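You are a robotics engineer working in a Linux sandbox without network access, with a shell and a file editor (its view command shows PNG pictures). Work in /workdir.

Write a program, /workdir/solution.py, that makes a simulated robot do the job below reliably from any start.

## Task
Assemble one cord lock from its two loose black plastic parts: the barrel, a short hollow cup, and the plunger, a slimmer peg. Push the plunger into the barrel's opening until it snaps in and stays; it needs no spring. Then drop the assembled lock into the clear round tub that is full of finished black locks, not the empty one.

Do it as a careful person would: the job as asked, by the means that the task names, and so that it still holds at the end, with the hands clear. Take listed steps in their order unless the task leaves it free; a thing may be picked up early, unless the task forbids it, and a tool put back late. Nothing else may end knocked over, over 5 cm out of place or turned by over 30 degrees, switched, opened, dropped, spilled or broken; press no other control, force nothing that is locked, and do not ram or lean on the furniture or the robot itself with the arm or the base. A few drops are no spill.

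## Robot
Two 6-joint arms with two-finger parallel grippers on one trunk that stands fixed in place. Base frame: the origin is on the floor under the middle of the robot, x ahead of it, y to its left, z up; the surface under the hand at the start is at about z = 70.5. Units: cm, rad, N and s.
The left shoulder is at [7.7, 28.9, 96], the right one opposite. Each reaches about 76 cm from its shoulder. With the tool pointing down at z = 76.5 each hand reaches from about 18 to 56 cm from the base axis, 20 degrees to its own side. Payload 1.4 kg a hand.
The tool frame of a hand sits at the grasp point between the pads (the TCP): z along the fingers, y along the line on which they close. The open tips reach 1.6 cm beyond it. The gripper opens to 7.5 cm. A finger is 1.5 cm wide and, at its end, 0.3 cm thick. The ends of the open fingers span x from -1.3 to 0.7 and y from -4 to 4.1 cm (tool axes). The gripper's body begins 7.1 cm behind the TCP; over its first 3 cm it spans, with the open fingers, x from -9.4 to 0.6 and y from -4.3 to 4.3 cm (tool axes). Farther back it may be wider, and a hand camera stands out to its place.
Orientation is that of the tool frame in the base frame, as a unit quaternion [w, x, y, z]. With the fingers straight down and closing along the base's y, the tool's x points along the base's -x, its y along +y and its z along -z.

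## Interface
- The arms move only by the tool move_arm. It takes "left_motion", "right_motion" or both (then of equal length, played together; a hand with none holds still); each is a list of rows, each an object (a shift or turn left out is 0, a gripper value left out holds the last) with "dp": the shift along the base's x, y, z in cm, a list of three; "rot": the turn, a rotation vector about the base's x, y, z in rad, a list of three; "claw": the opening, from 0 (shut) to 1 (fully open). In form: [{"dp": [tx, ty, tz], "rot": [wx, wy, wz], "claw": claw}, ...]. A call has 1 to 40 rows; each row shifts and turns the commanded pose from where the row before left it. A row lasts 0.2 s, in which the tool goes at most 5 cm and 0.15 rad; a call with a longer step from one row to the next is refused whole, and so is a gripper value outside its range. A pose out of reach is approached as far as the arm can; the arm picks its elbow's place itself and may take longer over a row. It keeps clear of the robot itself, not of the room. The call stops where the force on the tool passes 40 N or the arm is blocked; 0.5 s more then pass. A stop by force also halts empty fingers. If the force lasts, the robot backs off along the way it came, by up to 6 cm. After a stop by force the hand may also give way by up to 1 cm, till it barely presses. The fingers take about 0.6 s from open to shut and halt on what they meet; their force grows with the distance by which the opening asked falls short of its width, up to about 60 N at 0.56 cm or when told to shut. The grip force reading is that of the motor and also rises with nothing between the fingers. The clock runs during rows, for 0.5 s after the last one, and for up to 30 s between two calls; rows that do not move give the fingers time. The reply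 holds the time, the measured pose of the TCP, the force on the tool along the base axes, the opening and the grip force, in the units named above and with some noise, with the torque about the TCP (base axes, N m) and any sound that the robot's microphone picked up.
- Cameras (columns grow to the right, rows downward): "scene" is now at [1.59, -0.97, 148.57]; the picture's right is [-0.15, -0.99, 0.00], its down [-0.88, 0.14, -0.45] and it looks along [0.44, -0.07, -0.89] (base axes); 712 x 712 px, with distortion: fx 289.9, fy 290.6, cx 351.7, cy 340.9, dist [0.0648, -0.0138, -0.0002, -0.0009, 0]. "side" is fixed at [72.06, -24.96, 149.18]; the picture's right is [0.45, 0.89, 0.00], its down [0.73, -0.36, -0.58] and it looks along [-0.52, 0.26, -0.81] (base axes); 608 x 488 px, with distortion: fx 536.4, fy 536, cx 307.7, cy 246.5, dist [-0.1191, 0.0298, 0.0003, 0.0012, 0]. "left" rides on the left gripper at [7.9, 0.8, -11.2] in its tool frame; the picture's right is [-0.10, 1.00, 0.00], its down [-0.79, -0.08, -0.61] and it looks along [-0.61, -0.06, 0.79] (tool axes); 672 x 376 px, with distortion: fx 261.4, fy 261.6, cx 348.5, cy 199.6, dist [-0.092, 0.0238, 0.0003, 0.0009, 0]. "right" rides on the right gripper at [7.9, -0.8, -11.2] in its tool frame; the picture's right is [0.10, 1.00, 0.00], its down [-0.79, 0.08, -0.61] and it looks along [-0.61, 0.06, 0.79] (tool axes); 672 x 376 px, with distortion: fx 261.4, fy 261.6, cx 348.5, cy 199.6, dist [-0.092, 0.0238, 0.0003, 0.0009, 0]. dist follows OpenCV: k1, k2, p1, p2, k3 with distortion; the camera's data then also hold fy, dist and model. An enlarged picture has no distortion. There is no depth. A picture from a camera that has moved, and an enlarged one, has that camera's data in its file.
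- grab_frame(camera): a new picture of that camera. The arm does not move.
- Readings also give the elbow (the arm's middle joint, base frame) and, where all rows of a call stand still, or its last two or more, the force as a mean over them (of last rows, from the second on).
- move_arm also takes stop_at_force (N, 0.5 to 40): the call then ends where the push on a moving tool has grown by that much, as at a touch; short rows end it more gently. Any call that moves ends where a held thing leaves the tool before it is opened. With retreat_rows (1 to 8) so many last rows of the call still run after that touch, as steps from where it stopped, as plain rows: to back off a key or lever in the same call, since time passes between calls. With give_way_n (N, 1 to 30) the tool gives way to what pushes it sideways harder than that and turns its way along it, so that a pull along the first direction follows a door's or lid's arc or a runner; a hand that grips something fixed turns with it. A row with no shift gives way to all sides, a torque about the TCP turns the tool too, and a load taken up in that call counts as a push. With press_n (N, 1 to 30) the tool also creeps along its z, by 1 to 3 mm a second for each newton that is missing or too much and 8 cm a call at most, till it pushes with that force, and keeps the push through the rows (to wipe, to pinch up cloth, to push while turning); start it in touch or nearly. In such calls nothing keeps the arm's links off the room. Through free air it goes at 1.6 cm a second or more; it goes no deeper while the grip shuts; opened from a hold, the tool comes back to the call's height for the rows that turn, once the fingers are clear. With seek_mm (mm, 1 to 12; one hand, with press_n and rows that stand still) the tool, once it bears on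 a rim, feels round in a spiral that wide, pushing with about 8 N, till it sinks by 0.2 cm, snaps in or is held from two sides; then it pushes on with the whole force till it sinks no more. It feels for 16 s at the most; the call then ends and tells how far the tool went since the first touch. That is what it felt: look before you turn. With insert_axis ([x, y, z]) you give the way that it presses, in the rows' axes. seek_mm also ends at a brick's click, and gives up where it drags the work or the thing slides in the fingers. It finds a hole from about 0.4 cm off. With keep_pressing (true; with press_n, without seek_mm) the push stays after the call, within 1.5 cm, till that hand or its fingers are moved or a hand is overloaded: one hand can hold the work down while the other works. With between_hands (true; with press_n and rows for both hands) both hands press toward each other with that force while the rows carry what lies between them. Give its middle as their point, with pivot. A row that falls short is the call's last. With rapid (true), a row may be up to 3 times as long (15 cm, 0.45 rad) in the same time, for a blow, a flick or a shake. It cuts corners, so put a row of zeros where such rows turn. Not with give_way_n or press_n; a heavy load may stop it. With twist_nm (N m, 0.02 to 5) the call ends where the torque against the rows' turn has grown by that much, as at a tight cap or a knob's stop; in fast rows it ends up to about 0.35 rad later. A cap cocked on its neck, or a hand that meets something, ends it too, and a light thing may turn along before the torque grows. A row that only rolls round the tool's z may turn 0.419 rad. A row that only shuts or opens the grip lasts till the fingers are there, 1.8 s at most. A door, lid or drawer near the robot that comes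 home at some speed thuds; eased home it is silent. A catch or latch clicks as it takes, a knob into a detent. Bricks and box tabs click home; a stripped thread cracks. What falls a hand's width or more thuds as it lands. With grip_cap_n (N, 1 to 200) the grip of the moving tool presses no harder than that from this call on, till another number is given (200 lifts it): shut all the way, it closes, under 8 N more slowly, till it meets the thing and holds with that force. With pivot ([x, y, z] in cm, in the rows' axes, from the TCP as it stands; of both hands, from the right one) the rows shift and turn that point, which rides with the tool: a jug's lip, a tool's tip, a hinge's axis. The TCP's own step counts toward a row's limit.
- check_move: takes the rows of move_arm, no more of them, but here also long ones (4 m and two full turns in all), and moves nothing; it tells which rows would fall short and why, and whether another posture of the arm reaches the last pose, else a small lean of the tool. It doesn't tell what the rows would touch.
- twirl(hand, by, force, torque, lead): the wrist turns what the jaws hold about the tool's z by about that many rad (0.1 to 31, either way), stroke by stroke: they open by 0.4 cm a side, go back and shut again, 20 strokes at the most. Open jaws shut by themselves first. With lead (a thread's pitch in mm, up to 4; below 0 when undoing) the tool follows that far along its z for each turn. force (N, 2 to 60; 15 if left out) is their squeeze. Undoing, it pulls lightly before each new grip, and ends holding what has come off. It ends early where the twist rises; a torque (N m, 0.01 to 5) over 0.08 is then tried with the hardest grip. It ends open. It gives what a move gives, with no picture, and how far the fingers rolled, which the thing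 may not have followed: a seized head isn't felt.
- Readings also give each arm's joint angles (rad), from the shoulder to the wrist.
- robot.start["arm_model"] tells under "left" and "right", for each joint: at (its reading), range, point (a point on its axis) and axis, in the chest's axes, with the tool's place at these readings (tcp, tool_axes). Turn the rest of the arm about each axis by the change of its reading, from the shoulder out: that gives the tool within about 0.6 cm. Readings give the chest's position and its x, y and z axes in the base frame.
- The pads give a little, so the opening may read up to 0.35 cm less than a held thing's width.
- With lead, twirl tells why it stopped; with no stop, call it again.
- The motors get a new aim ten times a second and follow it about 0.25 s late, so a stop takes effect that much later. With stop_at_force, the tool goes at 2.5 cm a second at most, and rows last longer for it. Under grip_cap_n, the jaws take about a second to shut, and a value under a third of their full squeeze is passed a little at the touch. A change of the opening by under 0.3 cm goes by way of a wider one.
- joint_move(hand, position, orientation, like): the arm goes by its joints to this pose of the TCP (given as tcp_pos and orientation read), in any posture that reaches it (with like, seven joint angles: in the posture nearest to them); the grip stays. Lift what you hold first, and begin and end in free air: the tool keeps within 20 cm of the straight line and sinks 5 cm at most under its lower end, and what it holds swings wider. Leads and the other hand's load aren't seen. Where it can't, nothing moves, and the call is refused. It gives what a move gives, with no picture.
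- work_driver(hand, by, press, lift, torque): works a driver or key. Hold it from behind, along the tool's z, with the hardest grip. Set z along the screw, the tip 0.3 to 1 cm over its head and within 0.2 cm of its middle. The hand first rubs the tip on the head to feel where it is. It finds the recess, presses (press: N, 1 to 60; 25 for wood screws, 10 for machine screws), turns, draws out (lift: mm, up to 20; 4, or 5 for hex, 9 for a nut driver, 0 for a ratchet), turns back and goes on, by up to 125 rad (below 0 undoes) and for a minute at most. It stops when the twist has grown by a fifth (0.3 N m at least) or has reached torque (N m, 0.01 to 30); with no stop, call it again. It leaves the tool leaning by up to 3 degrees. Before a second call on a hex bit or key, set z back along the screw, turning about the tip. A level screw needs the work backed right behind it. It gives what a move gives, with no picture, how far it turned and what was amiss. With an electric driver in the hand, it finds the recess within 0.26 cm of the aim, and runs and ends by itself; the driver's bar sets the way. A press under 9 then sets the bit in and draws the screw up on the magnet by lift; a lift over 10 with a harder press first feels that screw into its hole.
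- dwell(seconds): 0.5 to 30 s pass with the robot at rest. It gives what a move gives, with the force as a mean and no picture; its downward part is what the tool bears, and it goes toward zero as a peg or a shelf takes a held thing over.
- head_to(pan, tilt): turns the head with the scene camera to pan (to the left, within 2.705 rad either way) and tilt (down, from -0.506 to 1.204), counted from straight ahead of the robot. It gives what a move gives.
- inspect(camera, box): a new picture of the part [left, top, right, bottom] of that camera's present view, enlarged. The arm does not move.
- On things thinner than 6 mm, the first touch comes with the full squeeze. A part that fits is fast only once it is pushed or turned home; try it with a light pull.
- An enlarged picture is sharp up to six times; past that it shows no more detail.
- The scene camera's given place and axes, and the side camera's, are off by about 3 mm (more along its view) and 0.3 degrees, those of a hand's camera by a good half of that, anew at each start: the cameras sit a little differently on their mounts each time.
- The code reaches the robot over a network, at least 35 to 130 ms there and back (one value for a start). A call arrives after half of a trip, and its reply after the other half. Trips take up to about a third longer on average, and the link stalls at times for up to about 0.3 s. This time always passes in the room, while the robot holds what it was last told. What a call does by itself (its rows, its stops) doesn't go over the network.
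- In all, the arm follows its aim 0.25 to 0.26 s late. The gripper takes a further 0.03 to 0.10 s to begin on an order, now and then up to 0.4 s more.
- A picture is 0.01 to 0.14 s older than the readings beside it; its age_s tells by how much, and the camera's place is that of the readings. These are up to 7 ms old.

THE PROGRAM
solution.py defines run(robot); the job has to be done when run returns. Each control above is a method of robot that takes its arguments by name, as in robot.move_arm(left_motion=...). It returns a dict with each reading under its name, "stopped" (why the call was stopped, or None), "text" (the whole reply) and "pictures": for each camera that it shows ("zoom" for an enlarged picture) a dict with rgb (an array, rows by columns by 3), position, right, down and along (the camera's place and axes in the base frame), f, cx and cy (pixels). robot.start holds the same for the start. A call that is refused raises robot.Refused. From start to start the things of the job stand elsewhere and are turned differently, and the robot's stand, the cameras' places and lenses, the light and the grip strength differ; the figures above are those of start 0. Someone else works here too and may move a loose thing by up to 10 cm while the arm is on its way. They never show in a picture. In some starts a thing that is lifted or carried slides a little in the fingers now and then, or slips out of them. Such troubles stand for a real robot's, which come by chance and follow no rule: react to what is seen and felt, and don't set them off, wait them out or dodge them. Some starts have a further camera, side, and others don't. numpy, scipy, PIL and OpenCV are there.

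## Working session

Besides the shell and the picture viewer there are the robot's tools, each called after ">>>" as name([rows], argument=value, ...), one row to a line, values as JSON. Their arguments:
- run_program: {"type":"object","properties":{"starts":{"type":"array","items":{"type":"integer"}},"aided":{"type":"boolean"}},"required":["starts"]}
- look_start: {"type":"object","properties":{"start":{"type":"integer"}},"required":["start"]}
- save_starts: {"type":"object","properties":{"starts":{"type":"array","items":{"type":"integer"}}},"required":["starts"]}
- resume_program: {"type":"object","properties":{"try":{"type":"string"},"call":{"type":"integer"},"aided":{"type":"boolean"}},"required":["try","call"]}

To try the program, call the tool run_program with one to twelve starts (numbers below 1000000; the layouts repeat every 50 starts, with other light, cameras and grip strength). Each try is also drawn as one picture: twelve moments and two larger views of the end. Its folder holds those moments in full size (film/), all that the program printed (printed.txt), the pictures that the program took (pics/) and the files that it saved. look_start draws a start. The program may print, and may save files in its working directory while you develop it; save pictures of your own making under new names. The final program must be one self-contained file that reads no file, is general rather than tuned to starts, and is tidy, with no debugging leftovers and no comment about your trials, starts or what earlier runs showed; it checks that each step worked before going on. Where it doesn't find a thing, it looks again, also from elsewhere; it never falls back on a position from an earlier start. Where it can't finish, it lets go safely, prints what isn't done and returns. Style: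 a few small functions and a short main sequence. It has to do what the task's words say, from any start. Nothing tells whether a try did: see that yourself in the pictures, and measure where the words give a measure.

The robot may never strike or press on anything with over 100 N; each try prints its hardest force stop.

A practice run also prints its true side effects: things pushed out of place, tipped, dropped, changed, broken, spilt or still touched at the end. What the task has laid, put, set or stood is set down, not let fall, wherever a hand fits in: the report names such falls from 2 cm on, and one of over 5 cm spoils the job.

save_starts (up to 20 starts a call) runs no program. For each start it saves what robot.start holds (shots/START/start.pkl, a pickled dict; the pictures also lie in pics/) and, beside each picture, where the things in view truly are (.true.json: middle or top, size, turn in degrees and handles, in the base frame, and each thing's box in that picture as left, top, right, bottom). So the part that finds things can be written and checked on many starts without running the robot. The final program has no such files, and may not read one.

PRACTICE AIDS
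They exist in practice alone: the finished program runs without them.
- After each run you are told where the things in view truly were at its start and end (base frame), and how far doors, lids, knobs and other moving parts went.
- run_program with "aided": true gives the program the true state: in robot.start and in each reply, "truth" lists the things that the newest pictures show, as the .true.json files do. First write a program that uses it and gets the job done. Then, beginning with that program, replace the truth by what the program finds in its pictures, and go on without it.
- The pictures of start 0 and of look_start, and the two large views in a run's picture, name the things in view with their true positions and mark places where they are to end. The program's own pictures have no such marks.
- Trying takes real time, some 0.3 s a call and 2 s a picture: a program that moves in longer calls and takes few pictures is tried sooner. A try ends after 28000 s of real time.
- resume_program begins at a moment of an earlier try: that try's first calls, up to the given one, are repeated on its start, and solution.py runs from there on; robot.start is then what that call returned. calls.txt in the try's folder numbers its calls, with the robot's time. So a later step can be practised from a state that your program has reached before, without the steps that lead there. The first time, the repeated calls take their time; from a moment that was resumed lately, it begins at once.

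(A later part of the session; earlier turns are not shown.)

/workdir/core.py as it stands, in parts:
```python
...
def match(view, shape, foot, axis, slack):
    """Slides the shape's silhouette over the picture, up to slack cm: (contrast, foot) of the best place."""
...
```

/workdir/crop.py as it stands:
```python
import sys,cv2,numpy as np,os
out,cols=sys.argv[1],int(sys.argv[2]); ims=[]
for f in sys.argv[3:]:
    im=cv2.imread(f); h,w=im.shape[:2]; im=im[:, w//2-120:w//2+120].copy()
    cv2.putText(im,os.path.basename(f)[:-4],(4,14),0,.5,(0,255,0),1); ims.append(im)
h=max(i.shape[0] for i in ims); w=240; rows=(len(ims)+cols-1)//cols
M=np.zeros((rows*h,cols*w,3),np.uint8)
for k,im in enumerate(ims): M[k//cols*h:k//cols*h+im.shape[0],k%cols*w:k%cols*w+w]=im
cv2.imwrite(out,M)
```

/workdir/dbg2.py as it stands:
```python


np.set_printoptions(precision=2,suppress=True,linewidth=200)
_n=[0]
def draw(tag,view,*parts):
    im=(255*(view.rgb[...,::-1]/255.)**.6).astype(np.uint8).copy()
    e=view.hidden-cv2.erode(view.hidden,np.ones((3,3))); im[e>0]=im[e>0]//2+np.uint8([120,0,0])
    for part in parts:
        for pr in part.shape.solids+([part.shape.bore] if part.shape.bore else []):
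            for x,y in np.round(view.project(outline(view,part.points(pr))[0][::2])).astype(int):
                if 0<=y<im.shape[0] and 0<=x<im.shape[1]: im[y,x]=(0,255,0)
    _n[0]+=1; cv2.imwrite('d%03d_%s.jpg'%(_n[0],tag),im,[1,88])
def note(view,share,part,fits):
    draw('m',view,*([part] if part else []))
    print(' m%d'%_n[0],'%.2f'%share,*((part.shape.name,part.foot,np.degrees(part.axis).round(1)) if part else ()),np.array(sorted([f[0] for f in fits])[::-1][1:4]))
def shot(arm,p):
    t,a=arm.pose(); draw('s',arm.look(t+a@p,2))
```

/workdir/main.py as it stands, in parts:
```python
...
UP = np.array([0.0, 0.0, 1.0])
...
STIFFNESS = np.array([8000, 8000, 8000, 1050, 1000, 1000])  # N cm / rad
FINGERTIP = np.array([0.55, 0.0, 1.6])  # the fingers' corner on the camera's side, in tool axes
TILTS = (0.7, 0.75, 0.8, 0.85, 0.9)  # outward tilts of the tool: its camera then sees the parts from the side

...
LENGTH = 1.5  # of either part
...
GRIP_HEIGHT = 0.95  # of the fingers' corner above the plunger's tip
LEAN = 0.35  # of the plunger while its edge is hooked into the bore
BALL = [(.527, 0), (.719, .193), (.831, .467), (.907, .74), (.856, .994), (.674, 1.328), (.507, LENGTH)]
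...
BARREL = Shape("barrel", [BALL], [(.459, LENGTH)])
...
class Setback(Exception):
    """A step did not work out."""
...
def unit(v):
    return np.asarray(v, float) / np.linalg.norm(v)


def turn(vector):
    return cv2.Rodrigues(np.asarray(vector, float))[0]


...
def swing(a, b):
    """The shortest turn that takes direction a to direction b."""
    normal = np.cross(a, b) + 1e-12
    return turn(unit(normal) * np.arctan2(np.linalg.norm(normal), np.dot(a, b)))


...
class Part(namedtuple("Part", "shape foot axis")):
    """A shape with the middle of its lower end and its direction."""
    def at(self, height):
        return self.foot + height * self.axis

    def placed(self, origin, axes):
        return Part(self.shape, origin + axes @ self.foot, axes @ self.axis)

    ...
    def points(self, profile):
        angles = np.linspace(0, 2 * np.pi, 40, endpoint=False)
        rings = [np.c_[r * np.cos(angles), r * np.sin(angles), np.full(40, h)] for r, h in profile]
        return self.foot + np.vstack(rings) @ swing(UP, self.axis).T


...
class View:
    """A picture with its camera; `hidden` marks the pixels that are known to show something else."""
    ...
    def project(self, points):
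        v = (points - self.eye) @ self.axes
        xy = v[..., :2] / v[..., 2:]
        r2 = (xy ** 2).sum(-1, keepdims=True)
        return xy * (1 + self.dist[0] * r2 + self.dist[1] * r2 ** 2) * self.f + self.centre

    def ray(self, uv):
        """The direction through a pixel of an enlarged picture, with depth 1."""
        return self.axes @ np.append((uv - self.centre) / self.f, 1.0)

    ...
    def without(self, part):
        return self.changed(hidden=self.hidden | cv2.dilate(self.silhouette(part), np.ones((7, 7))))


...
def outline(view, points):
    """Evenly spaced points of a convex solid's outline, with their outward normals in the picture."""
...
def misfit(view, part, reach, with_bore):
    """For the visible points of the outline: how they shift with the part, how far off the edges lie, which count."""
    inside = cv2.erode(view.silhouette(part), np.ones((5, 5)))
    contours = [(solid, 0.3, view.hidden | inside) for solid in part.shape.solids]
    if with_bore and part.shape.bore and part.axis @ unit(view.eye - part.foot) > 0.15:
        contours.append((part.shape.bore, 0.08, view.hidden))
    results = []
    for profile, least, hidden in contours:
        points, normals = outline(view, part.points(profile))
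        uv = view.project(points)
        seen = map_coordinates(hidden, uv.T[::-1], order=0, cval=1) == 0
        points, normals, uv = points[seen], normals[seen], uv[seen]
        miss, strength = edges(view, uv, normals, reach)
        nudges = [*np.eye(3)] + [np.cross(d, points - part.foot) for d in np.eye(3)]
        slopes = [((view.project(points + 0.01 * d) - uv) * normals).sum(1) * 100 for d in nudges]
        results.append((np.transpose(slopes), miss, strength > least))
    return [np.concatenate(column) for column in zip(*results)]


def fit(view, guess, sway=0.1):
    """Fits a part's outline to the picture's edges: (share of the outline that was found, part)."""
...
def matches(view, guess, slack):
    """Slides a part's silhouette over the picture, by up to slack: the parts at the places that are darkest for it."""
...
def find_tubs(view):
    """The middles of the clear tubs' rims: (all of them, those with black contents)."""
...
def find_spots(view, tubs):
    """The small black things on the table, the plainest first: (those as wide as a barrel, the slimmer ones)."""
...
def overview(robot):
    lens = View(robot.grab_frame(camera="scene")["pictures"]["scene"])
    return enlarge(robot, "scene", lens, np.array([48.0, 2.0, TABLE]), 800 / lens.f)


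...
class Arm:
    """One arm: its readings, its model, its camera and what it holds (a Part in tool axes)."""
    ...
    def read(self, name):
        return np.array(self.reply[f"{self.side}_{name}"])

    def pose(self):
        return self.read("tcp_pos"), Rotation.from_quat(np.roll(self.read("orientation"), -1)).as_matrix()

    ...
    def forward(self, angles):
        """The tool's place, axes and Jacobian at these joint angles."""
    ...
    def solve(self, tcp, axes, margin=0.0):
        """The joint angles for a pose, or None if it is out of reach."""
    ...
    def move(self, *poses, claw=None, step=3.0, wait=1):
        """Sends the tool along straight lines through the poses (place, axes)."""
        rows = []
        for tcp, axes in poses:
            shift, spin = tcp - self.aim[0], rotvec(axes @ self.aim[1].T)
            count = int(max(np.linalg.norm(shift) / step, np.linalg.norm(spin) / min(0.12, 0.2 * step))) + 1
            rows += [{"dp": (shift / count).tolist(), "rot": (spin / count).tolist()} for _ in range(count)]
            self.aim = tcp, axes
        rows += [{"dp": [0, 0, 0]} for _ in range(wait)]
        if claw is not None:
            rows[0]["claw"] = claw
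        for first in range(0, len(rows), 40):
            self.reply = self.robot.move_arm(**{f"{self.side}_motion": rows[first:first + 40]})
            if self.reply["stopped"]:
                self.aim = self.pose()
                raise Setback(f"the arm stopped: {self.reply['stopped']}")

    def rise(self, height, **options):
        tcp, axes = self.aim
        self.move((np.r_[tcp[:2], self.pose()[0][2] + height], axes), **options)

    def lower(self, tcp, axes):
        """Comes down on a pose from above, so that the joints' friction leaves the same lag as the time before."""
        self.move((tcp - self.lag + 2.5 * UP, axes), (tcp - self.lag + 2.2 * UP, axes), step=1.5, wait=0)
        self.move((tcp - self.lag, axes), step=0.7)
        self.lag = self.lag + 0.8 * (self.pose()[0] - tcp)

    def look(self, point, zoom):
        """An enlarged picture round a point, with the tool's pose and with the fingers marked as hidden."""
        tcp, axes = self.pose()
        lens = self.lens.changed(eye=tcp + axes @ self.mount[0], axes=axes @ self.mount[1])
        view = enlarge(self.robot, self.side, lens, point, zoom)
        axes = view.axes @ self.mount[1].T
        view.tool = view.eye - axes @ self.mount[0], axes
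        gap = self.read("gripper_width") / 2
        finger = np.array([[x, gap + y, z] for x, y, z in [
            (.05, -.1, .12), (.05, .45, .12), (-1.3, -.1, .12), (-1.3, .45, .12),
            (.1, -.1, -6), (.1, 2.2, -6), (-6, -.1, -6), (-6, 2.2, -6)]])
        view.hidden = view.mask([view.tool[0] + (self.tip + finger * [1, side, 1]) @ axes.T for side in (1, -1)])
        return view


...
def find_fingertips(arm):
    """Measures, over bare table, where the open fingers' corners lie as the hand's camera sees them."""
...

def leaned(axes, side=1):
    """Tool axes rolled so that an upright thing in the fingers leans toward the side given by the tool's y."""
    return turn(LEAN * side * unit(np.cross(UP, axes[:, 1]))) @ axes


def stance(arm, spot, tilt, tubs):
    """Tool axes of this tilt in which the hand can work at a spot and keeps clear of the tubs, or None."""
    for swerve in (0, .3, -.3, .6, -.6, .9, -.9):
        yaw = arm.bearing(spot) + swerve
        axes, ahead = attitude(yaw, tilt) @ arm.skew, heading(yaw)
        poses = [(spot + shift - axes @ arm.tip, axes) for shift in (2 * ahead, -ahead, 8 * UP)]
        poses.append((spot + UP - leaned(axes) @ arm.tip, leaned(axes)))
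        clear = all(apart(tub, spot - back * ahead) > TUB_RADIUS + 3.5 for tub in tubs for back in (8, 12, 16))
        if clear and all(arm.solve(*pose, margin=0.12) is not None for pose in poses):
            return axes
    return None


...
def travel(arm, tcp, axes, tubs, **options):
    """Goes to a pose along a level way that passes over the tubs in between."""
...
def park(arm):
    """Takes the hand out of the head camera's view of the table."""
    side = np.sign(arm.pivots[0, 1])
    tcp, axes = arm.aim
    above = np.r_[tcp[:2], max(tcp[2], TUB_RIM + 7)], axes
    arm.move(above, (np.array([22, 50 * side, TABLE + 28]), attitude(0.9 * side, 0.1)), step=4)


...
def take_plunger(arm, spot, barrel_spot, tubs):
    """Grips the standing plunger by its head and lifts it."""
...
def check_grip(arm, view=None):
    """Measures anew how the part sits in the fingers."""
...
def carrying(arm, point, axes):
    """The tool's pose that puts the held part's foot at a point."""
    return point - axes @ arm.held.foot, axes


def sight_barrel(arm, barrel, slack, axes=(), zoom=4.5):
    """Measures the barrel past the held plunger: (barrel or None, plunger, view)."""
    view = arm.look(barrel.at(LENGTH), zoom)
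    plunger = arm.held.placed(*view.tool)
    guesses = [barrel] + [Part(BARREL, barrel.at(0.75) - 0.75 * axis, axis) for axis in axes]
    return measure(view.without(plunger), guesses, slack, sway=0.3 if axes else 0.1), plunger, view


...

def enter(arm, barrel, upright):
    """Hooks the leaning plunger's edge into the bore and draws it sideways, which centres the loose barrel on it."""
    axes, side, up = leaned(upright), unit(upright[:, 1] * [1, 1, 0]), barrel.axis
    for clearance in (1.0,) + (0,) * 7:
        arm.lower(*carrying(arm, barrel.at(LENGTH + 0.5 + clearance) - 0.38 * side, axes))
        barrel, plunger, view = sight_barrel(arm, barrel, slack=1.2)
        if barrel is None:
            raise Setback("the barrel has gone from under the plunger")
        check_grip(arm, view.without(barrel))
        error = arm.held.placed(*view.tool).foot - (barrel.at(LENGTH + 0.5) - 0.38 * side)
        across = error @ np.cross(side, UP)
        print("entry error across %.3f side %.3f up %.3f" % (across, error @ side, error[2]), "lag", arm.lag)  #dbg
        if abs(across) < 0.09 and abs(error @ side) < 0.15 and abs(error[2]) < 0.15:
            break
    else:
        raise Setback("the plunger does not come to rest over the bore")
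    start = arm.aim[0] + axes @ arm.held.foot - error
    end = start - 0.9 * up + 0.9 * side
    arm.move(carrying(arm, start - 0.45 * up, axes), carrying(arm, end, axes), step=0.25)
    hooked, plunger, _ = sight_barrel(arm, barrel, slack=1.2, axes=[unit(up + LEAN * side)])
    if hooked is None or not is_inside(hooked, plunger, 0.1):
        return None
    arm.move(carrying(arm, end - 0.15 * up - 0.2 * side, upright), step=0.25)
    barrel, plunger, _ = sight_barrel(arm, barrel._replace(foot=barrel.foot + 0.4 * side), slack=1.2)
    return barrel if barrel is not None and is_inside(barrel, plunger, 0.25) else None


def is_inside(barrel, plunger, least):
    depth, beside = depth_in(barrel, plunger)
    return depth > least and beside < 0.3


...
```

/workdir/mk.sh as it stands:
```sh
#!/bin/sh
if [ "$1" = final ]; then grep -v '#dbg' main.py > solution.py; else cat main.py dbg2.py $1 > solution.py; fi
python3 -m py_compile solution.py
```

```bash
cd /workdir; cp main.py main_v1.py; python3 - <<'EOF'
s=open('main.py').read()
s=s.replace('''    def look(self, point, zoom):
''','''    def strokes(self, point):
        """How a point in tool axes moves for each rad that the shoulder, the wrist's pitch or its yaw turns alone."""
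        _, axes, jacobian = self.forward(self.solve(*self.aim))
        return (jacobian[:3] + np.cross(jacobian[3:].T, axes @ point).T)[:, FINE]

    def nudge(self, point, shift, tolerance):
        """Shifts a point in tool axes a little: three joints each creep on until they have done their share."""
        strokes = self.strokes(point)
        levers = np.linalg.norm(strokes, axis=0)
        angles, start = self.solve(*self.aim), self.pose()[0]
        wanted = np.linalg.solve(strokes / levers, shift)
        spent = np.zeros(3)
        while True:
            done = np.linalg.solve(self.strokes(np.zeros(3)), self.pose()[0] - start) * levers
            left = np.sign(wanted) * (wanted - done)
            steps = np.maximum(0.5 * left, CREEP) * (left > tolerance) * (spent < np.abs(wanted) + SLACK)
            if not steps.any():
                return
            spent += steps
            angles[FINE] += np.sign(wanted) * steps / levers
            self.move(self.forward(angles)[:2], step=0.4, wait=0)

    def look(self, point, zoom):
''')
s=s.replace('''FINGERTIP = np''','''FINE = [1, 3, 4]  # shoulder, wrist pitch and wrist yaw make the small moves
CREEP, SLACK = np.array([0.1, 0.08, 0.04]), np.array([1.8, 0.6, 0.35])  # their least step and the play of their friction
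FINGERTIP = np''')
s=s.replace('''LEAN = 0.35  # of the plunger while its edge is hooked into the bore''','''LEAN = 0.2  # of the plunger while its edge goes into the bore''')
a=s.index('def leaned'); b=s.index('def stance')
s=s[:a]+'''def leaned(axes):
    """Tool axes tilted further out, so that an upright thing in the fingers leans toward the robot."""
    return turn(-LEAN * axes[:, 1]) @ axes


'''+s[b:]
a=s.index('def enter'); b=s.index('def is_inside')
s=s[:a]+'''def enter(arm, barrel, upright, offset):
    """Lines the leaning plunger up on the arc on which the wrist's pitch alone takes it into the bore, and goes in."""
    axes = leaned(upright)
    outward = unit(np.cross(axes[:, 1], barrel.axis))
    arm.lower(*carrying(arm, barrel.at(LENGTH + 1.0) + 0.7 * outward, axes))
    for n in range(25):
        barrel, plunger, view = sight_barrel(arm, barrel, slack=1.2)
        if barrel is None:
            raise Setback("the barrel has gone from under the plunger")
        if n == 0:
            check_grip(arm, view.without(barrel))
            plunger = arm.held.placed(*view.tool)
        strokes = arm.strokes(arm.held.foot)
        way, side = unit(strokes[:, 1]), unit(np.cross(strokes[:, 1], UP))
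        miss = barrel.at(LENGTH) + offset * outward - plunger.foot
        ahead = miss @ barrel.axis / (way @ barrel.axis)
        rest = miss - ahead * way
        print("entry ahead %.3f radial %.3f side %.3f" % (ahead, rest @ outward, rest @ side), "calls", CALLS[0], "slope", way)  #dbg
        if ahead < 0.7 and abs(rest @ outward) < 0.06 and abs(rest @ side) < 0.025:
            break
        arm.nudge(arm.held.foot, miss - 0.5 * way, np.array([0.06, 0.15, 0.018]))
    else:
        raise Setback("the plunger does not come to rest over the bore")
    arm.nudge(arm.held.foot, (ahead + 0.45) * way, np.array([9, 0.05, 9]))
    hooked, plunger, _ = sight_barrel(arm, barrel, slack=1.2)
    return hooked, plunger, outward, side


'''+s[b:]
s=s.replace('''            if self.reply["stopped"]:
''','''            CALLS[0] += 1  #dbg
            if self.reply["stopped"]:
''')
s=s.replace("TILTS = (0.7, 0.75, 0.8, 0.85, 0.9)","TILTS = (0.6, 0.65, 0.7, 0.75, 0.8, 0.85)")
open('main.py','w').write(s)
d=open('dbg2.py').read()
if 'CALLS' not in d: open('dbg2.py','a').write('CALLS=[0]\n')
EOF
cat > e_entry.py <<'EOF'

def run(robot):
    arm, idle = Arm(robot, "left"), Arm(robot, "right")
    park(idle); park(arm)
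    robot.head_to(pan=0, tilt=1.05)
    view = overview(robot)
    tubs, full = find_tubs(view)
    wide, slim = find_spots(view, tubs)
    find_fingertips(arm)
    try:
        spot=wide[0]
        tilt = take_plunger(arm, slim[0], spot, tubs)
        axes = stance(arm, spot, tilt, tubs)
        travel(arm, *carrying(arm, spot + 3.5 * UP, axes), tubs)
        check_grip(arm)
        barrel = sight_barrel(arm, Part(BARREL, spot - LENGTH / 2 * UP, UP), slack=3, zoom=3)[0]
        for offset in (0, .12, -.12, 0, .24, -.24):
            upright = swing(axes @ arm.held.axis, barrel.axis) @ axes
            c=CALLS[0]
            hooked, plunger, outward, side = enter(arm, barrel, upright, offset)
            if hooked is None: print('RESULT', offset, 'lost')
            else:
                d=plunger.foot-hooked.at(LENGTH)
                print('RESULT', offset, 'depth %.3f radial %.3f side %.3f'%(-d@hooked.axis, d@outward, d@side), 'tilt',tilt,'angle %.1f'%np.degrees(np.arccos(hooked.axis@plunger.axis)),'calls',CALLS[0]-c)
            arm.rise(3, step=.7)
            barrel = sight_barrel(arm, hooked or barrel, slack=2, zoom=3)[0]
            if barrel is None: print('RESULT barrel lost'); break
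    except Setback as why:
        print("RESULT SETBACK", why)
EOF
./mk.sh e_entry.py
```

```text
(no output)
```

>>> run_program(starts=[4])

```text
start 4: the program ran to its end; ended at 303 s after 412 calls; force stops 0; side effects: plunger is still touched; picture: runs/019_start4/film.png
truly, at the start (base frame, cm): lock barrel middle [36.3, 8.5, 71.2], turned -168.0 degrees; tub of cord locks middle [31.3, -12.5, 73.8], turned -119.0 degrees; empty clear tub middle [56.2, -15.5, 73.8], turned -90.0 degrees; bag of springs middle [35.4, -40.2, 71.7]; lock plunger middle [54.5, 0.0, 71.2], turned -90.0 degrees; kitchen scale tare button middle [56.9, -39.0, 72.4], slid to -0.0 (shut 0.0, open 0.2); kitchen scale middle [65.5, -33.5, 71.4], turned -90.0 degrees
truly, at the end (base frame, cm): lock barrel middle [33.0, 11.7, 71.2], turned -168.0 degrees; tub of cord locks middle [31.3, -12.5, 73.8], turned -119.0 degrees; lock plunger middle [33.0, 11.7, 75.1], turned -88.0 degrees; lock spring middle [42.2, 15.3, 70.7], turned 110.0 degrees; lock spring coils middle [37.9, 2.4, 70.7], slid to 0.0 (shut 0.0, open 0.7); lock spring middle [38.4, 2.5, 70.7], turned -77.0 degrees; lock spring coils middle [38.3, 1.7, 70.7], slid to 0.0 (shut 0.0, open 0.7); lock spring middle [38.8, 1.6, 70.7], turned -103.0 degrees; lock spring coils middle [37.9, 1.1, 70.7], slid to 0.0 (shut 0.0, open 0.7); lock spring middle [38.4, 1.0, 70.7], turned -108.0 degrees; lock spring coils middle [50.6, 10.6, 70.7], slid to 0.0 (shut 0.0, open 0.7); lock spring coils middle [50.4, 8.6, 70.7], slid to 0.0 (shut 0.0, open 0.7); lock spring middle [50.6, 10.1, 70.7], turned -178.0 degrees; lock spring middle [50.1, 6.7, 70.7], turned 43.0 degrees; lock spring middle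 [50.9, 8.5, 70.7], turned -99.0 degrees; lock spring coils middle [50.4, 6.3, 70.7], slid to 0.0 (shut 0.0, open 0.7)
truly, parts that move: kitchen scale tare button slides from 0 (shut) to 2 (open) mm: -0 at the start, -0 to -0 on the way, -0 at the end; tally count key slides from 0 (shut) to 2 (open) mm: -0 at the start, -0 to -0 on the way, -0 at the end; tally reset key slides from 0 (shut) to 2 (open) mm: -0 at the start, -0 to -0 on the way, -0 at the end; lock spring coils slides from 0 (shut) to 7 (open) mm: 0 at the start, 0 to 0 on the way, 0 at the end
.83] [ 0.9  4.1 57.1] []
entry ahead 0.546 radial -0.145 side 0.051 calls 254 slope [-0.68  0.46 -0.58]
 m62 0.75 barrel [34.16  9.45 70.87] [ 1.2  3.8 57.2] []
entry ahead 0.377 radial -0.184 side 0.017 calls 261 slope [-0.68  0.46 -0.57]
 m63 0.71 barrel [34.17  9.48 70.88] [ 1.2  3.6 57.2] []
entry ahead 0.231 radial 0.063 side 0.037 calls 263 slope [-0.68  0.46 -0.57]
 m64 0.74 barrel [34.21  9.49 70.85] [ 0.9  4.  57.2] []
entry ahead 0.648 radial 0.121 side -0.005 calls 267 slope [-0.68  0.46 -0.58]
 m65 0.75 barrel [34.1   9.39 70.86] [ 1.4  3.7 57.2] []
entry ahead 0.699 radial -0.062 side -0.073 calls 274 slope [-0.68  0.46 -0.58]
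 m66 0.79 barrel [34.23  9.3  70.79] [ 0.6  4.4 57.1] []
entry ahead 0.647 radial 0.191 side 0.075 calls 279 slope [-0.68  0.46 -0.57]
 m67 0.76 barrel [34.09  9.41 70.85] [ 1.4  3.7 57.2] []
entry ahead 0.472 radial -0.309 side -0.083 calls 285 slope [-0.68  0.46 -0.57]
 m68 0.80 barrel [34.16  9.48 70.81] [ 0.7  4.3 57.1] []
entry ahead 0.469 radial 0.025 side 0.146 calls 290 slope [-0.68  0.46 -0.57]
 m69 0.79 barrel [34.09  9.49 70.8 ] [ 0.7  4.2 57.1] []
entry ahead 0.527 radial -0.037 side -0.074 calls 301 slope [-0.68  0.46 -0.56]
 m70 0.80 barrel [34.17  9.52 70.79] [ 0.7  4.4 57.1] []
entry ahead 0.534 radial 0.051 side 0.205 calls 306 slope [-0.68  0.46 -0.57]
 m71 0.80 barrel [34.21  9.51 70.77] [ 0.6  4.4 57.1] []
entry ahead 0.456 radial 0.032 side 0.002 calls 309 slope [-0.68  0.46 -0.57]
 m72 0.76 barrel [33.37 10.48 70.76] [ 0.5  4.4 57.1] []
RESULT 0.24 depth 0.431 radial 0.758 side -0.366 tilt 0.6 angle 6.1 calls 128
 m73 0.98 barrel [33.38 10.31 70.66] [ 0.1  4.1 57.1] []
 m74 0.76 barrel [33.17 10.61 70.83] [ 1.7  3.7 57.1] []
 m75 1.00 plunger [33.78 10.   73.17] [-9.4 10.  55.6] []
held [1.51 0.11 2.05] [-0.59 -0.03 -0.81] width 0.93
entry ahead 1.375 radial -0.019 side 0.305 calls 317 slope [-0.67  0.43 -0.6 ]
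 m76 0.73 barrel [33.2  10.62 70.88] [ 1.7  3.4 57.2] []
entry ahead 0.376 radial -0.009 side 0.042 calls 321 slope [-0.69  0.44 -0.58]
 m77 0.74 barrel [33.2  10.69 70.87] [ 1.9  3.3 57.2] []
entry ahead 0.487 radial 0.039 side 0.037 calls 323 slope [-0.69  0.44 -0.58]
 m78 0.75 barrel [33.23 10.71 70.82] [ 1.5  3.5 57.2] []
entry ahead 0.573 radial 0.056 side 0.020 calls 328 slope [-0.69  0.44 -0.57]
 m79 0.90 barrel [33.03 10.88 70.86] [ 0.4  3.3 57.2] []
RESULT -0.24 depth 0.365 radial -0.530 side -0.009 tilt 0.6 angle 7.7 calls 18
 m80 1.00 barrel [32.85 10.83 70.68] [ 0.3  4.  57.2] []
```

```bash
cd /workdir; grep -v '^ m' runs/019_start4/printed.txt | cut -c1-110 | head -90
```

```text
spot [35.4   8.4  71.25] core -1.50 flank -1.41 around -0.05
spot [53.25 -0.   71.25] core -1.36 flank -0.42 around -0.01
spot [ 75.6  -33.3   71.25] core -1.53 flank -1.23 around -0.96
spot [22.35 -2.25 71.25] core -1.27 flank -1.10 around -0.87
tip [ 0.08  0.08 -0.1 ] 0.0009302745276734527
grip error [-0.2   0.14  1.35] lag [-0.15  0.07  0.47] tilt 0.6
grip error [ 0.03 -0.02  0.15] lag [-0.06  0.06  0.59] tilt 0.6
grip error [-0.1   0.02 -0.18] lag [-0.05  0.09  0.43] tilt 0.6
grip error [-0.07  0.03  0.07] lag [-0.04  0.11  0.47] tilt 0.6
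held [1.41 0.04 2.26] [-0.56  0.01 -0.83] width 0.93
held [1.42 0.04 2.25] [-0.58  0.01 -0.82] width 0.93
held [1.43 0.04 2.24] [-0.59  0.01 -0.81] width 0.93
entry ahead 0.525 radial -0.523 side -0.053 calls 18 slope [-0.66  0.47 -0.59]
entry ahead 0.503 radial 0.005 side 0.064 calls 24 slope [-0.67  0.48 -0.57]
entry ahead 0.589 radial 0.128 side -0.004 calls 35 slope [-0.67  0.48 -0.56]
entry ahead 0.316 radial -0.053 side 0.011 calls 39 slope [-0.67  0.48 -0.57]
RESULT 0 depth 0.410 radial -0.337 side -0.019 tilt 0.6 angle 7.6 calls 27
held [1.51 0.06 2.05] [-0.59  0.   -0.81] width 0.93
entry ahead 1.822 radial 1.007 side 0.161 calls 46 slope [-0.65  0.46 -0.6 ]
entry ahead 0.232 radial -0.304 side 0.105 calls 51 slope [-0.65  0.46 -0.61]
entry ahead 0.413 radial -0.298 side 0.076 calls 56 slope [-0.65  0.46 -0.6 ]
entry ahead 0.417 radial 0.035 side 0.065 calls 58 slope [-0.66  0.46 -0.59]
entry ahead 0.425 radial 0.034 side -0.039 calls 61 slope [-0.66  0.46 -0.59]
entry ahead 0.659 radial -0.061 side -0.048 calls 67 slope [-0.66  0.46 -0.59]
entry ahead 0.538 radial -0.004 side 0.198 calls 74 slope [-0.66  0.46 -0.59]
entry ahead 0.257 radial 0.037 side 0.052 calls 79 slope [-0.67  0.47 -0.58]
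entry ahead 0.526 radial 0.001 side -0.255 calls 89 slope [-0.66  0.47 -0.58]
entry ahead 0.549 radial -0.027 side -0.000 calls 99 slope [-0.66  0.46 -0.6 ]
RESULT 0.12 lost
held [1.5  0.08 2.08] [-0.59 -0.01 -0.81] width 0.93
entry ahead 1.499 radial 0.277 side 0.099 calls 108 slope [-0.66  0.45 -0.6 ]
entry ahead 0.096 radial -0.237 side 0.071 calls 113 slope [-0.68  0.47 -0.57]
entry ahead 0.512 radial 0.033 side 0.016 calls 121 slope [-0.67  0.46 -0.58]
RESULT -0.12 lost
held [1.51 0.08 2.06] [-0.59 -0.01 -0.81] width 0.93
entry ahead 1.260 radial 0.243 side 0.167 calls 128 slope [-0.66  0.44 -0.6 ]
entry ahead 0.357 radial -0.084 side 0.092 calls 132 slope [-0.68  0.45 -0.58]
entry ahead 0.535 radial 0.057 side -0.100 calls 142 slope [-0.67  0.45 -0.59]
entry ahead 0.574 radial -0.010 side 0.060 calls 149 slope [-0.68  0.45 -0.58]
entry ahead 0.162 radial -0.062 side 0.085 calls 156 slope [-0.68  0.45 -0.58]
entry ahead 0.689 radial 0.041 side -0.108 calls 160 slope [-0.67  0.45 -0.59]
entry ahead 0.751 radial 0.062 side -0.031 calls 165 slope [-0.67  0.45 -0.59]
entry ahead 0.306 radial -0.060 side 0.028 calls 172 slope [-0.68  0.45 -0.58]
entry ahead 0.304 radial -0.066 side 0.030 calls 173 slope [-0.68  0.45 -0.58]
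entry ahead 0.603 radial -0.039 side -0.018 calls 181 slope [-0.67  0.45 -0.59]
RESULT 0 lost
held [1.51 0.09 2.05] [-0.59 -0.01 -0.81] width 0.93
entry ahead 1.602 radial 0.420 side -0.073 calls 188 slope [-0.66  0.45 -0.6 ]
entry ahead 0.320 radial -0.035 side 0.162 calls 192 slope [-0.68  0.45 -0.58]
entry ahead 0.409 radial 0.184 side 0.148 calls 195 slope [-0.68  0.45 -0.58]
entry ahead 0.597 radial -0.256 side -0.146 calls 201 slope [-0.67  0.45 -0.6 ]
entry ahead 0.345 radial -0.060 side 0.122 calls 208 slope [-0.67  0.45 -0.59]
entry ahead 0.538 radial -0.152 side 0.112 calls 211 slope [-0.67  0.45 -0.59]
entry ahead 0.578 radial -0.084 side -0.103 calls 215 slope [-0.67  0.45 -0.58]
entry ahead 0.708 radial 0.158 side 0.042 calls 220 slope [-0.68  0.46 -0.58]
entry ahead 0.613 radial 0.216 side 0.023 calls 226 slope [-0.68  0.46 -0.57]
entry ahead 0.317 radial -0.062 side -0.055 calls 233 slope [-0.68  0.46 -0.58]
entry ahead 0.707 radial -0.299 side -0.079 calls 242 slope [-0.67  0.45 -0.59]
entry ahead 0.645 radial 0.261 side 0.115 calls 247 slope [-0.68  0.46 -0.58]
entry ahead 0.546 radial -0.145 side 0.051 calls 254 slope [-0.68  0.46 -0.58]
entry ahead 0.377 radial -0.184 side 0.017 calls 261 slope [-0.68  0.46 -0.57]
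entry ahead 0.231 radial 0.063 side 0.037 calls 263 slope [-0.68  0.46 -0.57]
entry ahead 0.648 radial 0.121 side -0.005 calls 267 slope [-0.68  0.46 -0.58]
entry ahead 0.699 radial -0.062 side -0.073 calls 274 slope [-0.68  0.46 -0.58]
entry ahead 0.647 radial 0.191 side 0.075 calls 279 slope [-0.68  0.46 -0.57]
entry ahead 0.472 radial -0.309 side -0.083 calls 285 slope [-0.68  0.46 -0.57]
entry ahead 0.469 radial 0.025 side 0.146 calls 290 slope [-0.68  0.46 -0.57]
entry ahead 0.527 radial -0.037 side -0.074 calls 301 slope [-0.68  0.46 -0.56]
entry ahead 0.534 radial 0.051 side 0.205 calls 306 slope [-0.68  0.46 -0.57]
entry ahead 0.456 radial 0.032 side 0.002 calls 309 slope [-0.68  0.46 -0.57]
RESULT 0.24 depth 0.431 radial 0.758 side -0.366 tilt 0.6 angle 6.1 calls 128
held [1.51 0.11 2.05] [-0.59 -0.03 -0.81] width 0.93
entry ahead 1.375 radial -0.019 side 0.305 calls 317 slope [-0.67  0.43 -0.6 ]
entry ahead 0.376 radial -0.009 side 0.042 calls 321 slope [-0.69  0.44 -0.58]
entry ahead 0.487 radial 0.039 side 0.037 calls 323 slope [-0.69  0.44 -0.58]
entry ahead 0.573 radial 0.056 side 0.020 calls 328 slope [-0.69  0.44 -0.57]
RESULT -0.24 depth 0.365 radial -0.530 side -0.009 tilt 0.6 angle 7.7 calls 18
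```

```bash
cd /workdir; grep -n -B1 RESULT runs/019_start4/printed.txt | cut -c1-100; cd runs/019_start4; python3 ../../crop.py ../../v/a.png 6 d005* d006* d008* d010* d011* d013* d014* d015* d026* d027* d028* d032* d033* d034* d071* d072* d078* d079*
```

```text
30- m14 0.79 barrel [35.7   7.94 70.85] [ 1.1  3.7 57.2] []
31:RESULT 0 depth 0.410 radial -0.337 side -0.019 tilt 0.6 angle 7.6 calls 27
--
55- m27 0.68 barrel [34.82  8.71 70.83] [ 1.4  1.5 57.3] []
56:RESULT 0.12 lost
--
66- m33 0.65 barrel [34.61  9.17 70.88] [ 1.2  3.3 57.2] []
67:RESULT -0.12 lost
--
91- m46 0.67 barrel [34.46  9.15 70.88] [ 1.1  3.5 57.2] []
92:RESULT 0 lost
--
142- m72 0.76 barrel [33.37 10.48 70.76] [ 0.5  4.4 57.1] []
143:RESULT 0.24 depth 0.431 radial 0.758 side -0.366 tilt 0.6 angle 6.1 calls 128
--
155- m79 0.90 barrel [33.03 10.88 70.86] [ 0.4  3.3 57.2] []
156:RESULT -0.24 depth 0.365 radial -0.530 side -0.009 tilt 0.6 angle 7.7 calls 18
```

View /workdir/v/a.png

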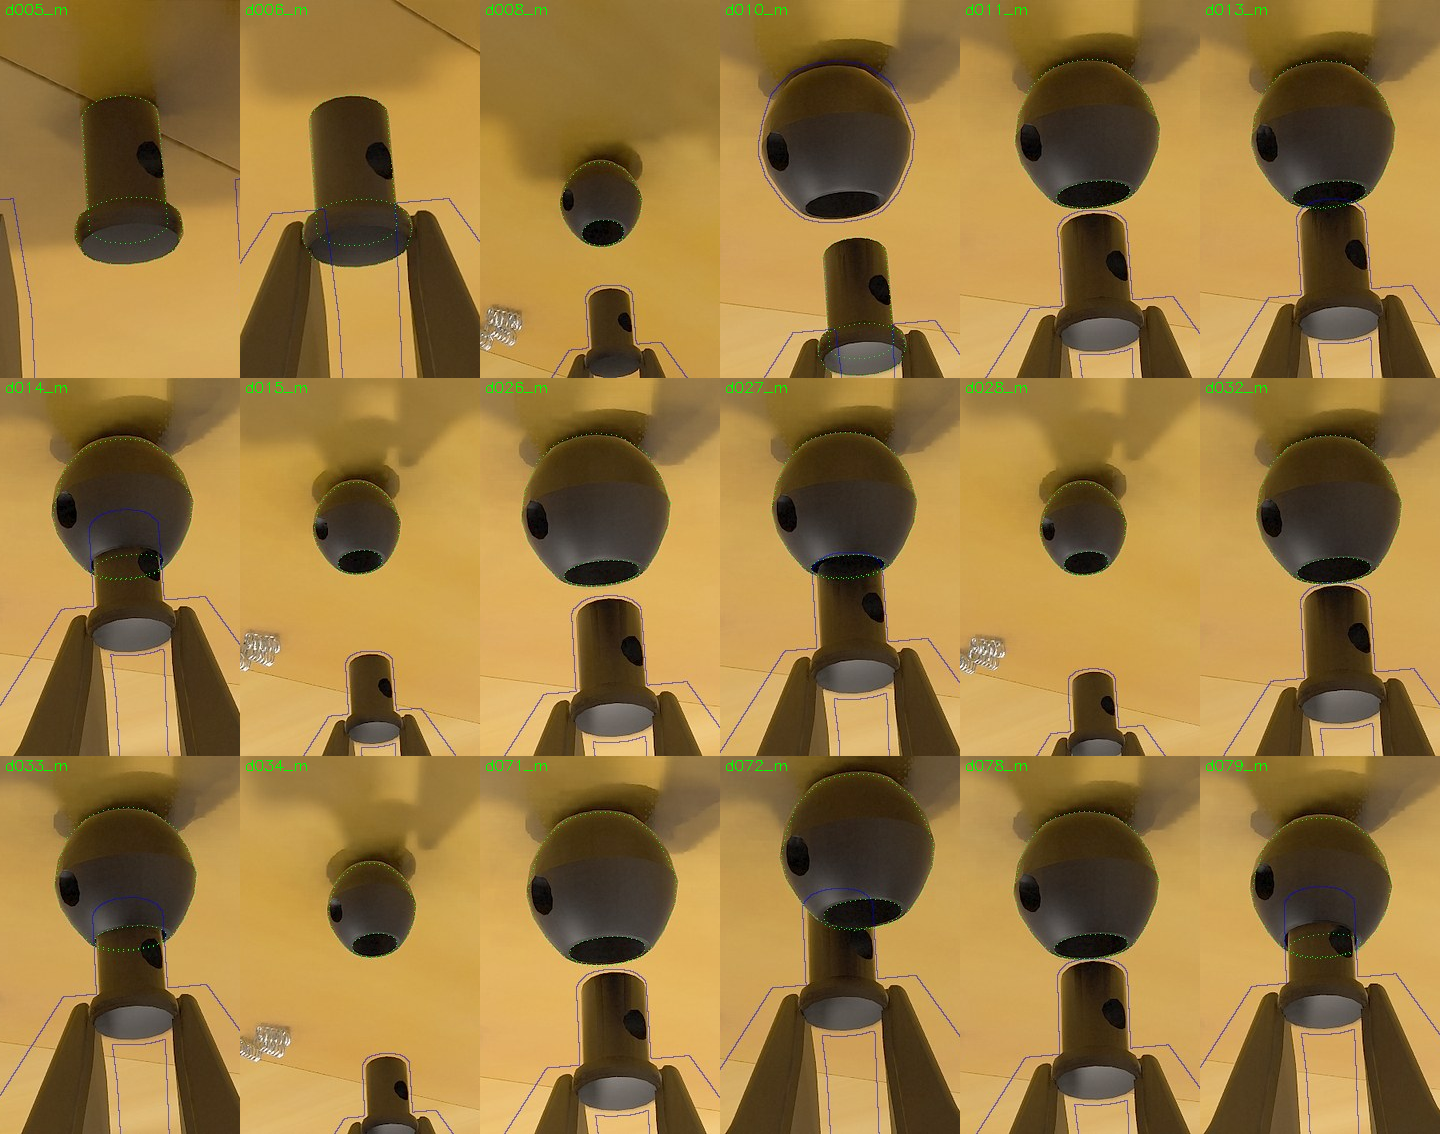

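```bash
cd /workdir; ls runs/019_start4/pics | head -20; ls runs/019_start4/pics | wc -l; cat runs/019_start4/pics/$(ls runs/019_start4/pics | grep json | sed -n 20p); cat > off.py <<'EOF'
import json,glob,cv2,numpy as np
from main import *
import main
main.note=lambda *a:None
np.set_printoptions(precision=3,suppress=True,linewidth=200)
def load(f):
    d=json.load(open(f[:-4]+'.json')); d['rgb']=cv2.imread(f)[...,::-1].copy(); return View(d)
def big(view,parts,box=None,k=4,g=.6):
    im=(255*(view.rgb[...,::-1]/255.)**g).astype(np.uint8)
    c=view.project(parts[0].at(.75)).astype(int); r=box or 110
    x0,y0=max(c[0]-r,0),max(c[1]-r,0)
    im=cv2.resize(im[y0:y0+2*r,x0:x0+2*r],None,fx=k,fy=k,interpolation=cv2.INTER_CUBIC)
    for part in parts:
        for pr in part.shape.solids+([part.shape.bore] if part.shape.bore else []):
            for x,y in (view.project(outline(view,part.points(pr))[0][::2])-[x0,y0]+.5)*k-.5:
                cv2.circle(im,(int(round(x)),int(round(y))),1,(0,255,0),-1)
    out=np.zeros((2*r*k,2*r*k,3),np.uint8); out[:im.shape[0],:im.shape[1]]=im
    return out
EOF
grep '^ m' runs/019_start4/printed.txt | head -16
```

```text
000_left.json
000_left.png
000_right.json
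000_right.png
000_scene.json
000_scene.png
000_side.json
000_side.png
005_scene.json
005_scene.png
006_zoom.json
006_zoom.png
008_zoom.json
008_zoom.png
011_zoom.json
011_zoom.png
015_zoom.json
015_zoom.png
019_zoom.json
019_zoom.png
162
{"position": [24.58, 17.2, 76.82], "right": [0.6406, 0.7668, 0.0409], "down": [0.0729, -0.1138, 0.9908], "along": [0.7645, -0.6317, -0.1288], "f": 1156.5, "cx": 349.7, "cy": 388.7, "age_s": 0.098} m1 0.96 plunger [54.29 -0.7  70.87] [ 0.4  1.9 57.3] []
 m2 0.90 plunger [54.23 -0.72 70.89] [-0.1  2.9 57.2] []
 m3 0.89 plunger [54.23 -0.72 70.9 ] [-0.3  3.1 57.2] []
 m4 0.87 plunger [54.25 -0.7  70.89] [-0.4  3.  57.2] []
 m5 0.88 plunger [54.23 -0.72 70.91] [-0.3  3.1 57.2] []
 m6 0.99 plunger [53.55 -0.29 73.22] [ 1.3  1.9 57.3] []
 m7 0.98 plunger [35.32  8.49 74.39] [ 2.3  1.1 57.2] []
 m8 0.99 barrel [36.16  7.55 70.6 ] [-0.2  2.9 57.2] []
 m9 0.77 barrel [35.74  7.75 70.87] [ 1.6  3.6 57.2] []
 m10 0.99 plunger [36.58  7.33 72.68] [-8.5  9.  55.9] []
 m11 0.75 barrel [35.76  7.83 70.88] [ 1.6  3.5 57.2] []
 m12 0.74 barrel [35.77  7.83 70.85] [ 1.6  3.4 57.2] []
 m13 0.71 barrel [35.77  7.83 70.85] [ 1.6  3.3 57.2] []
 m14 0.79 barrel [35.7   7.94 70.85] [ 1.1  3.7 57.2] []
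 m15 0.99 barrel [35.44  8.   70.71] [ 0.1  4.1 57.1] []
 m16 0.81 barrel [35.28  8.12 70.78] [ 0.7  4.6 57.1] []
```

```bash
cd /workdir; cat > t1.py <<'EOF'
from off import *
fs=sorted(glob.glob('runs/019_start4/pics/*zoom.png'))
print([f[-12:-9] for f in fs[:20]])
ims=[]
for f,g in ((fs[11],[35.76,7.83,70.88]),(fs[9],[36.16,7.55,70.6])):
    v=load(f); p=Part(BARREL,np.array(g),unit([1,3.5,57]))
    s,p=fit(v,next(matches(v,p,1)));print(f,s,p.foot,np.degrees(p.axis),v.f)
    ims.append(big(v,[p],box=85,k=4))
cv2.imwrite('v/a.png',np.hstack(ims))
EOF
python3 t1.py
```

```text
['006', '008', '011', '015', '019', '022', '026', '030', '032', '033', '037', '044', '058', '064', '069', '072', '075', '082', '089', '092']
runs/019_start4/pics/044_zoom.png 0.746031746031746 [35.763  7.83  70.876] [ 1.544  3.49  57.169] 1149.7
runs/019_start4/pics/033_zoom.png 1.0 [36.165  7.534 70.592] [ 0.075  3.567 57.185] 743.7
```

View /workdir/v/a.png

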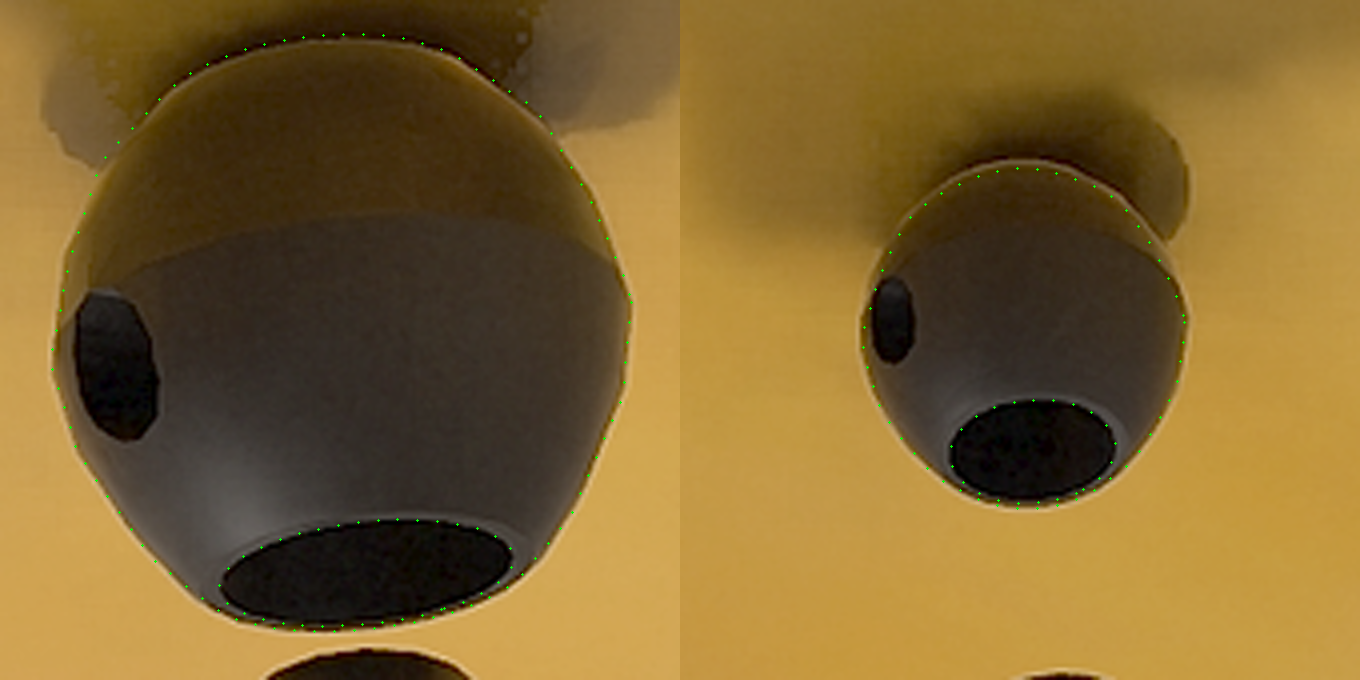

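```bash
cd /workdir; python3 - <<'EOF'
s=open('main.py').read()
s=s.replace('''        seen = map_coordinates(hidden, uv.T[::-1], order=0, cval=1) == 0
''','''        seen = map_coordinates(hidden, uv.T[::-1], order=0, cval=1) == 0
        if profile is BALL:  # its lower half mirrors the table
            seen &= points[:, 2] > part.at(LENGTH / 2)[2] - 0.1
''')
open('main.py','w').write(s)
EOF
cat > t2.py <<'EOF'
from off import *
import re
fs=sorted(glob.glob('runs/019_start4/pics/*zoom.png'))
L=[l for l in open('runs/019_start4/printed.txt') if l.startswith(' m')]
k=1; held=None
for l in L[:36]:
    m=re.match(r' m(\d+) (\S+) (\w+) \[(.*?)\] \[(.*?)\]',l)
    foot,ax=[np.array(m[i].split(),float) for i in (4,5)]
    if m[3]=='plunger': continue
    # find picture
    best=None
    for f in fs[2:]:
        d=json.load(open(f[:-4]+'.json'))
    n=int(m[1])
    print(n,end=' ')
print()
for f in fs[9:30]:
    v=load(f)
    g=Part(BARREL,v.eye+15.2*(1 if v.f>900 else 1.08)*unit(v.ray(np.array([336,189.])))-1.5*UP,unit([1,3.5,57]))
    r=[fit(v,p) for p in matches(v,g,1.5)]
    if r:
        s,p=max(r,key=lambda r:r[0]); print(f[-12:-9],'%.2f'%s,p.at(1.5),np.degrees(p.axis).round(1),v.f, 'radial %.2f'%(p.at(1.5)@[.82,-.57,0]))
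EOF
python3 t2.py
```

```text
8 9 11 12 13 14 15 16 18 19 20 21 22 23 24 25 26 27 28 29 31 32 33 34 35 
033 1.00 [36.017  7.758 72.22 ] [ 0.9  2.6 57.2] 743.7 radial 25.11
037 0.97 [35.811  7.813 72.352] [ 1.3  3.8 57.2] 1143.5 radial 24.91
044 0.96 [35.833  7.897 72.362] [ 1.4  3.6 57.2] 1149.7 radial 24.88
058 0.96 [35.835  7.893 72.337] [ 1.5  3.5 57.2] 1147.2 radial 24.89
064 0.81 [35.848  7.892 72.334] [ 1.4  3.5 57.2] 1149.7 radial 24.90
069 0.63 [35.455  8.233 72.397] [-4.1  6.3 56.8] 1156.5 radial 24.38
072 1.00 [35.277  8.245 72.311] [ 1.2  3.3 57.2] 746.2 radial 24.23
075 0.97 [35.155  8.358 72.332] [ 1.6  3.8 57.1] 1139.8 radial 24.06
082 0.94 [35.216  8.448 72.361] [ 1.8  3.4 57.2] 1150.9 radial 24.06
089 0.99 [35.048  8.698 72.359] [ 1.3  3.9 57.1] 1148.5 radial 23.78
092 0.99 [35.104  8.723 72.396] [ 1.4  3.7 57.2] 1147.2 radial 23.81
096 0.98 [35.114  8.716 72.35 ] [ 1.3  3.8 57.2] 1149.7 radial 23.83
104 0.98 [35.028  8.636 72.362] [ 1.3  3.9 57.1] 1146.0 radial 23.80
113 0.98 [35.071  8.724 72.364] [ 1.3  3.8 57.2] 1149.7 radial 23.79
120 0.83 [35.143  8.767 72.35 ] [ 1.5  3.5 57.2] 1151.0 radial 23.82
132 0.98 [35.071  8.682 72.385] [ 1.4  3.9 57.1] 1147.2 radial 23.81
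145 0.99 [35.013  8.62  72.386] [ 1.5  3.8 57.2] 1148.5 radial 23.80
153 0.84 [34.871  8.73  72.319] [ 1.7  1.  57.3] 1153.4 radial 23.62
155 1.00 [34.876  8.598 72.303] [ 1.4  3.3 57.2] 742.1 radial 23.70
158 0.97 [34.799  8.763 72.331] [ 1.5  3.9 57.1] 1139.8 radial 23.54
165 0.83 [34.869  8.896 72.385] [ 1.1  2.9 57.2] 1152.2 radial 23.52
```

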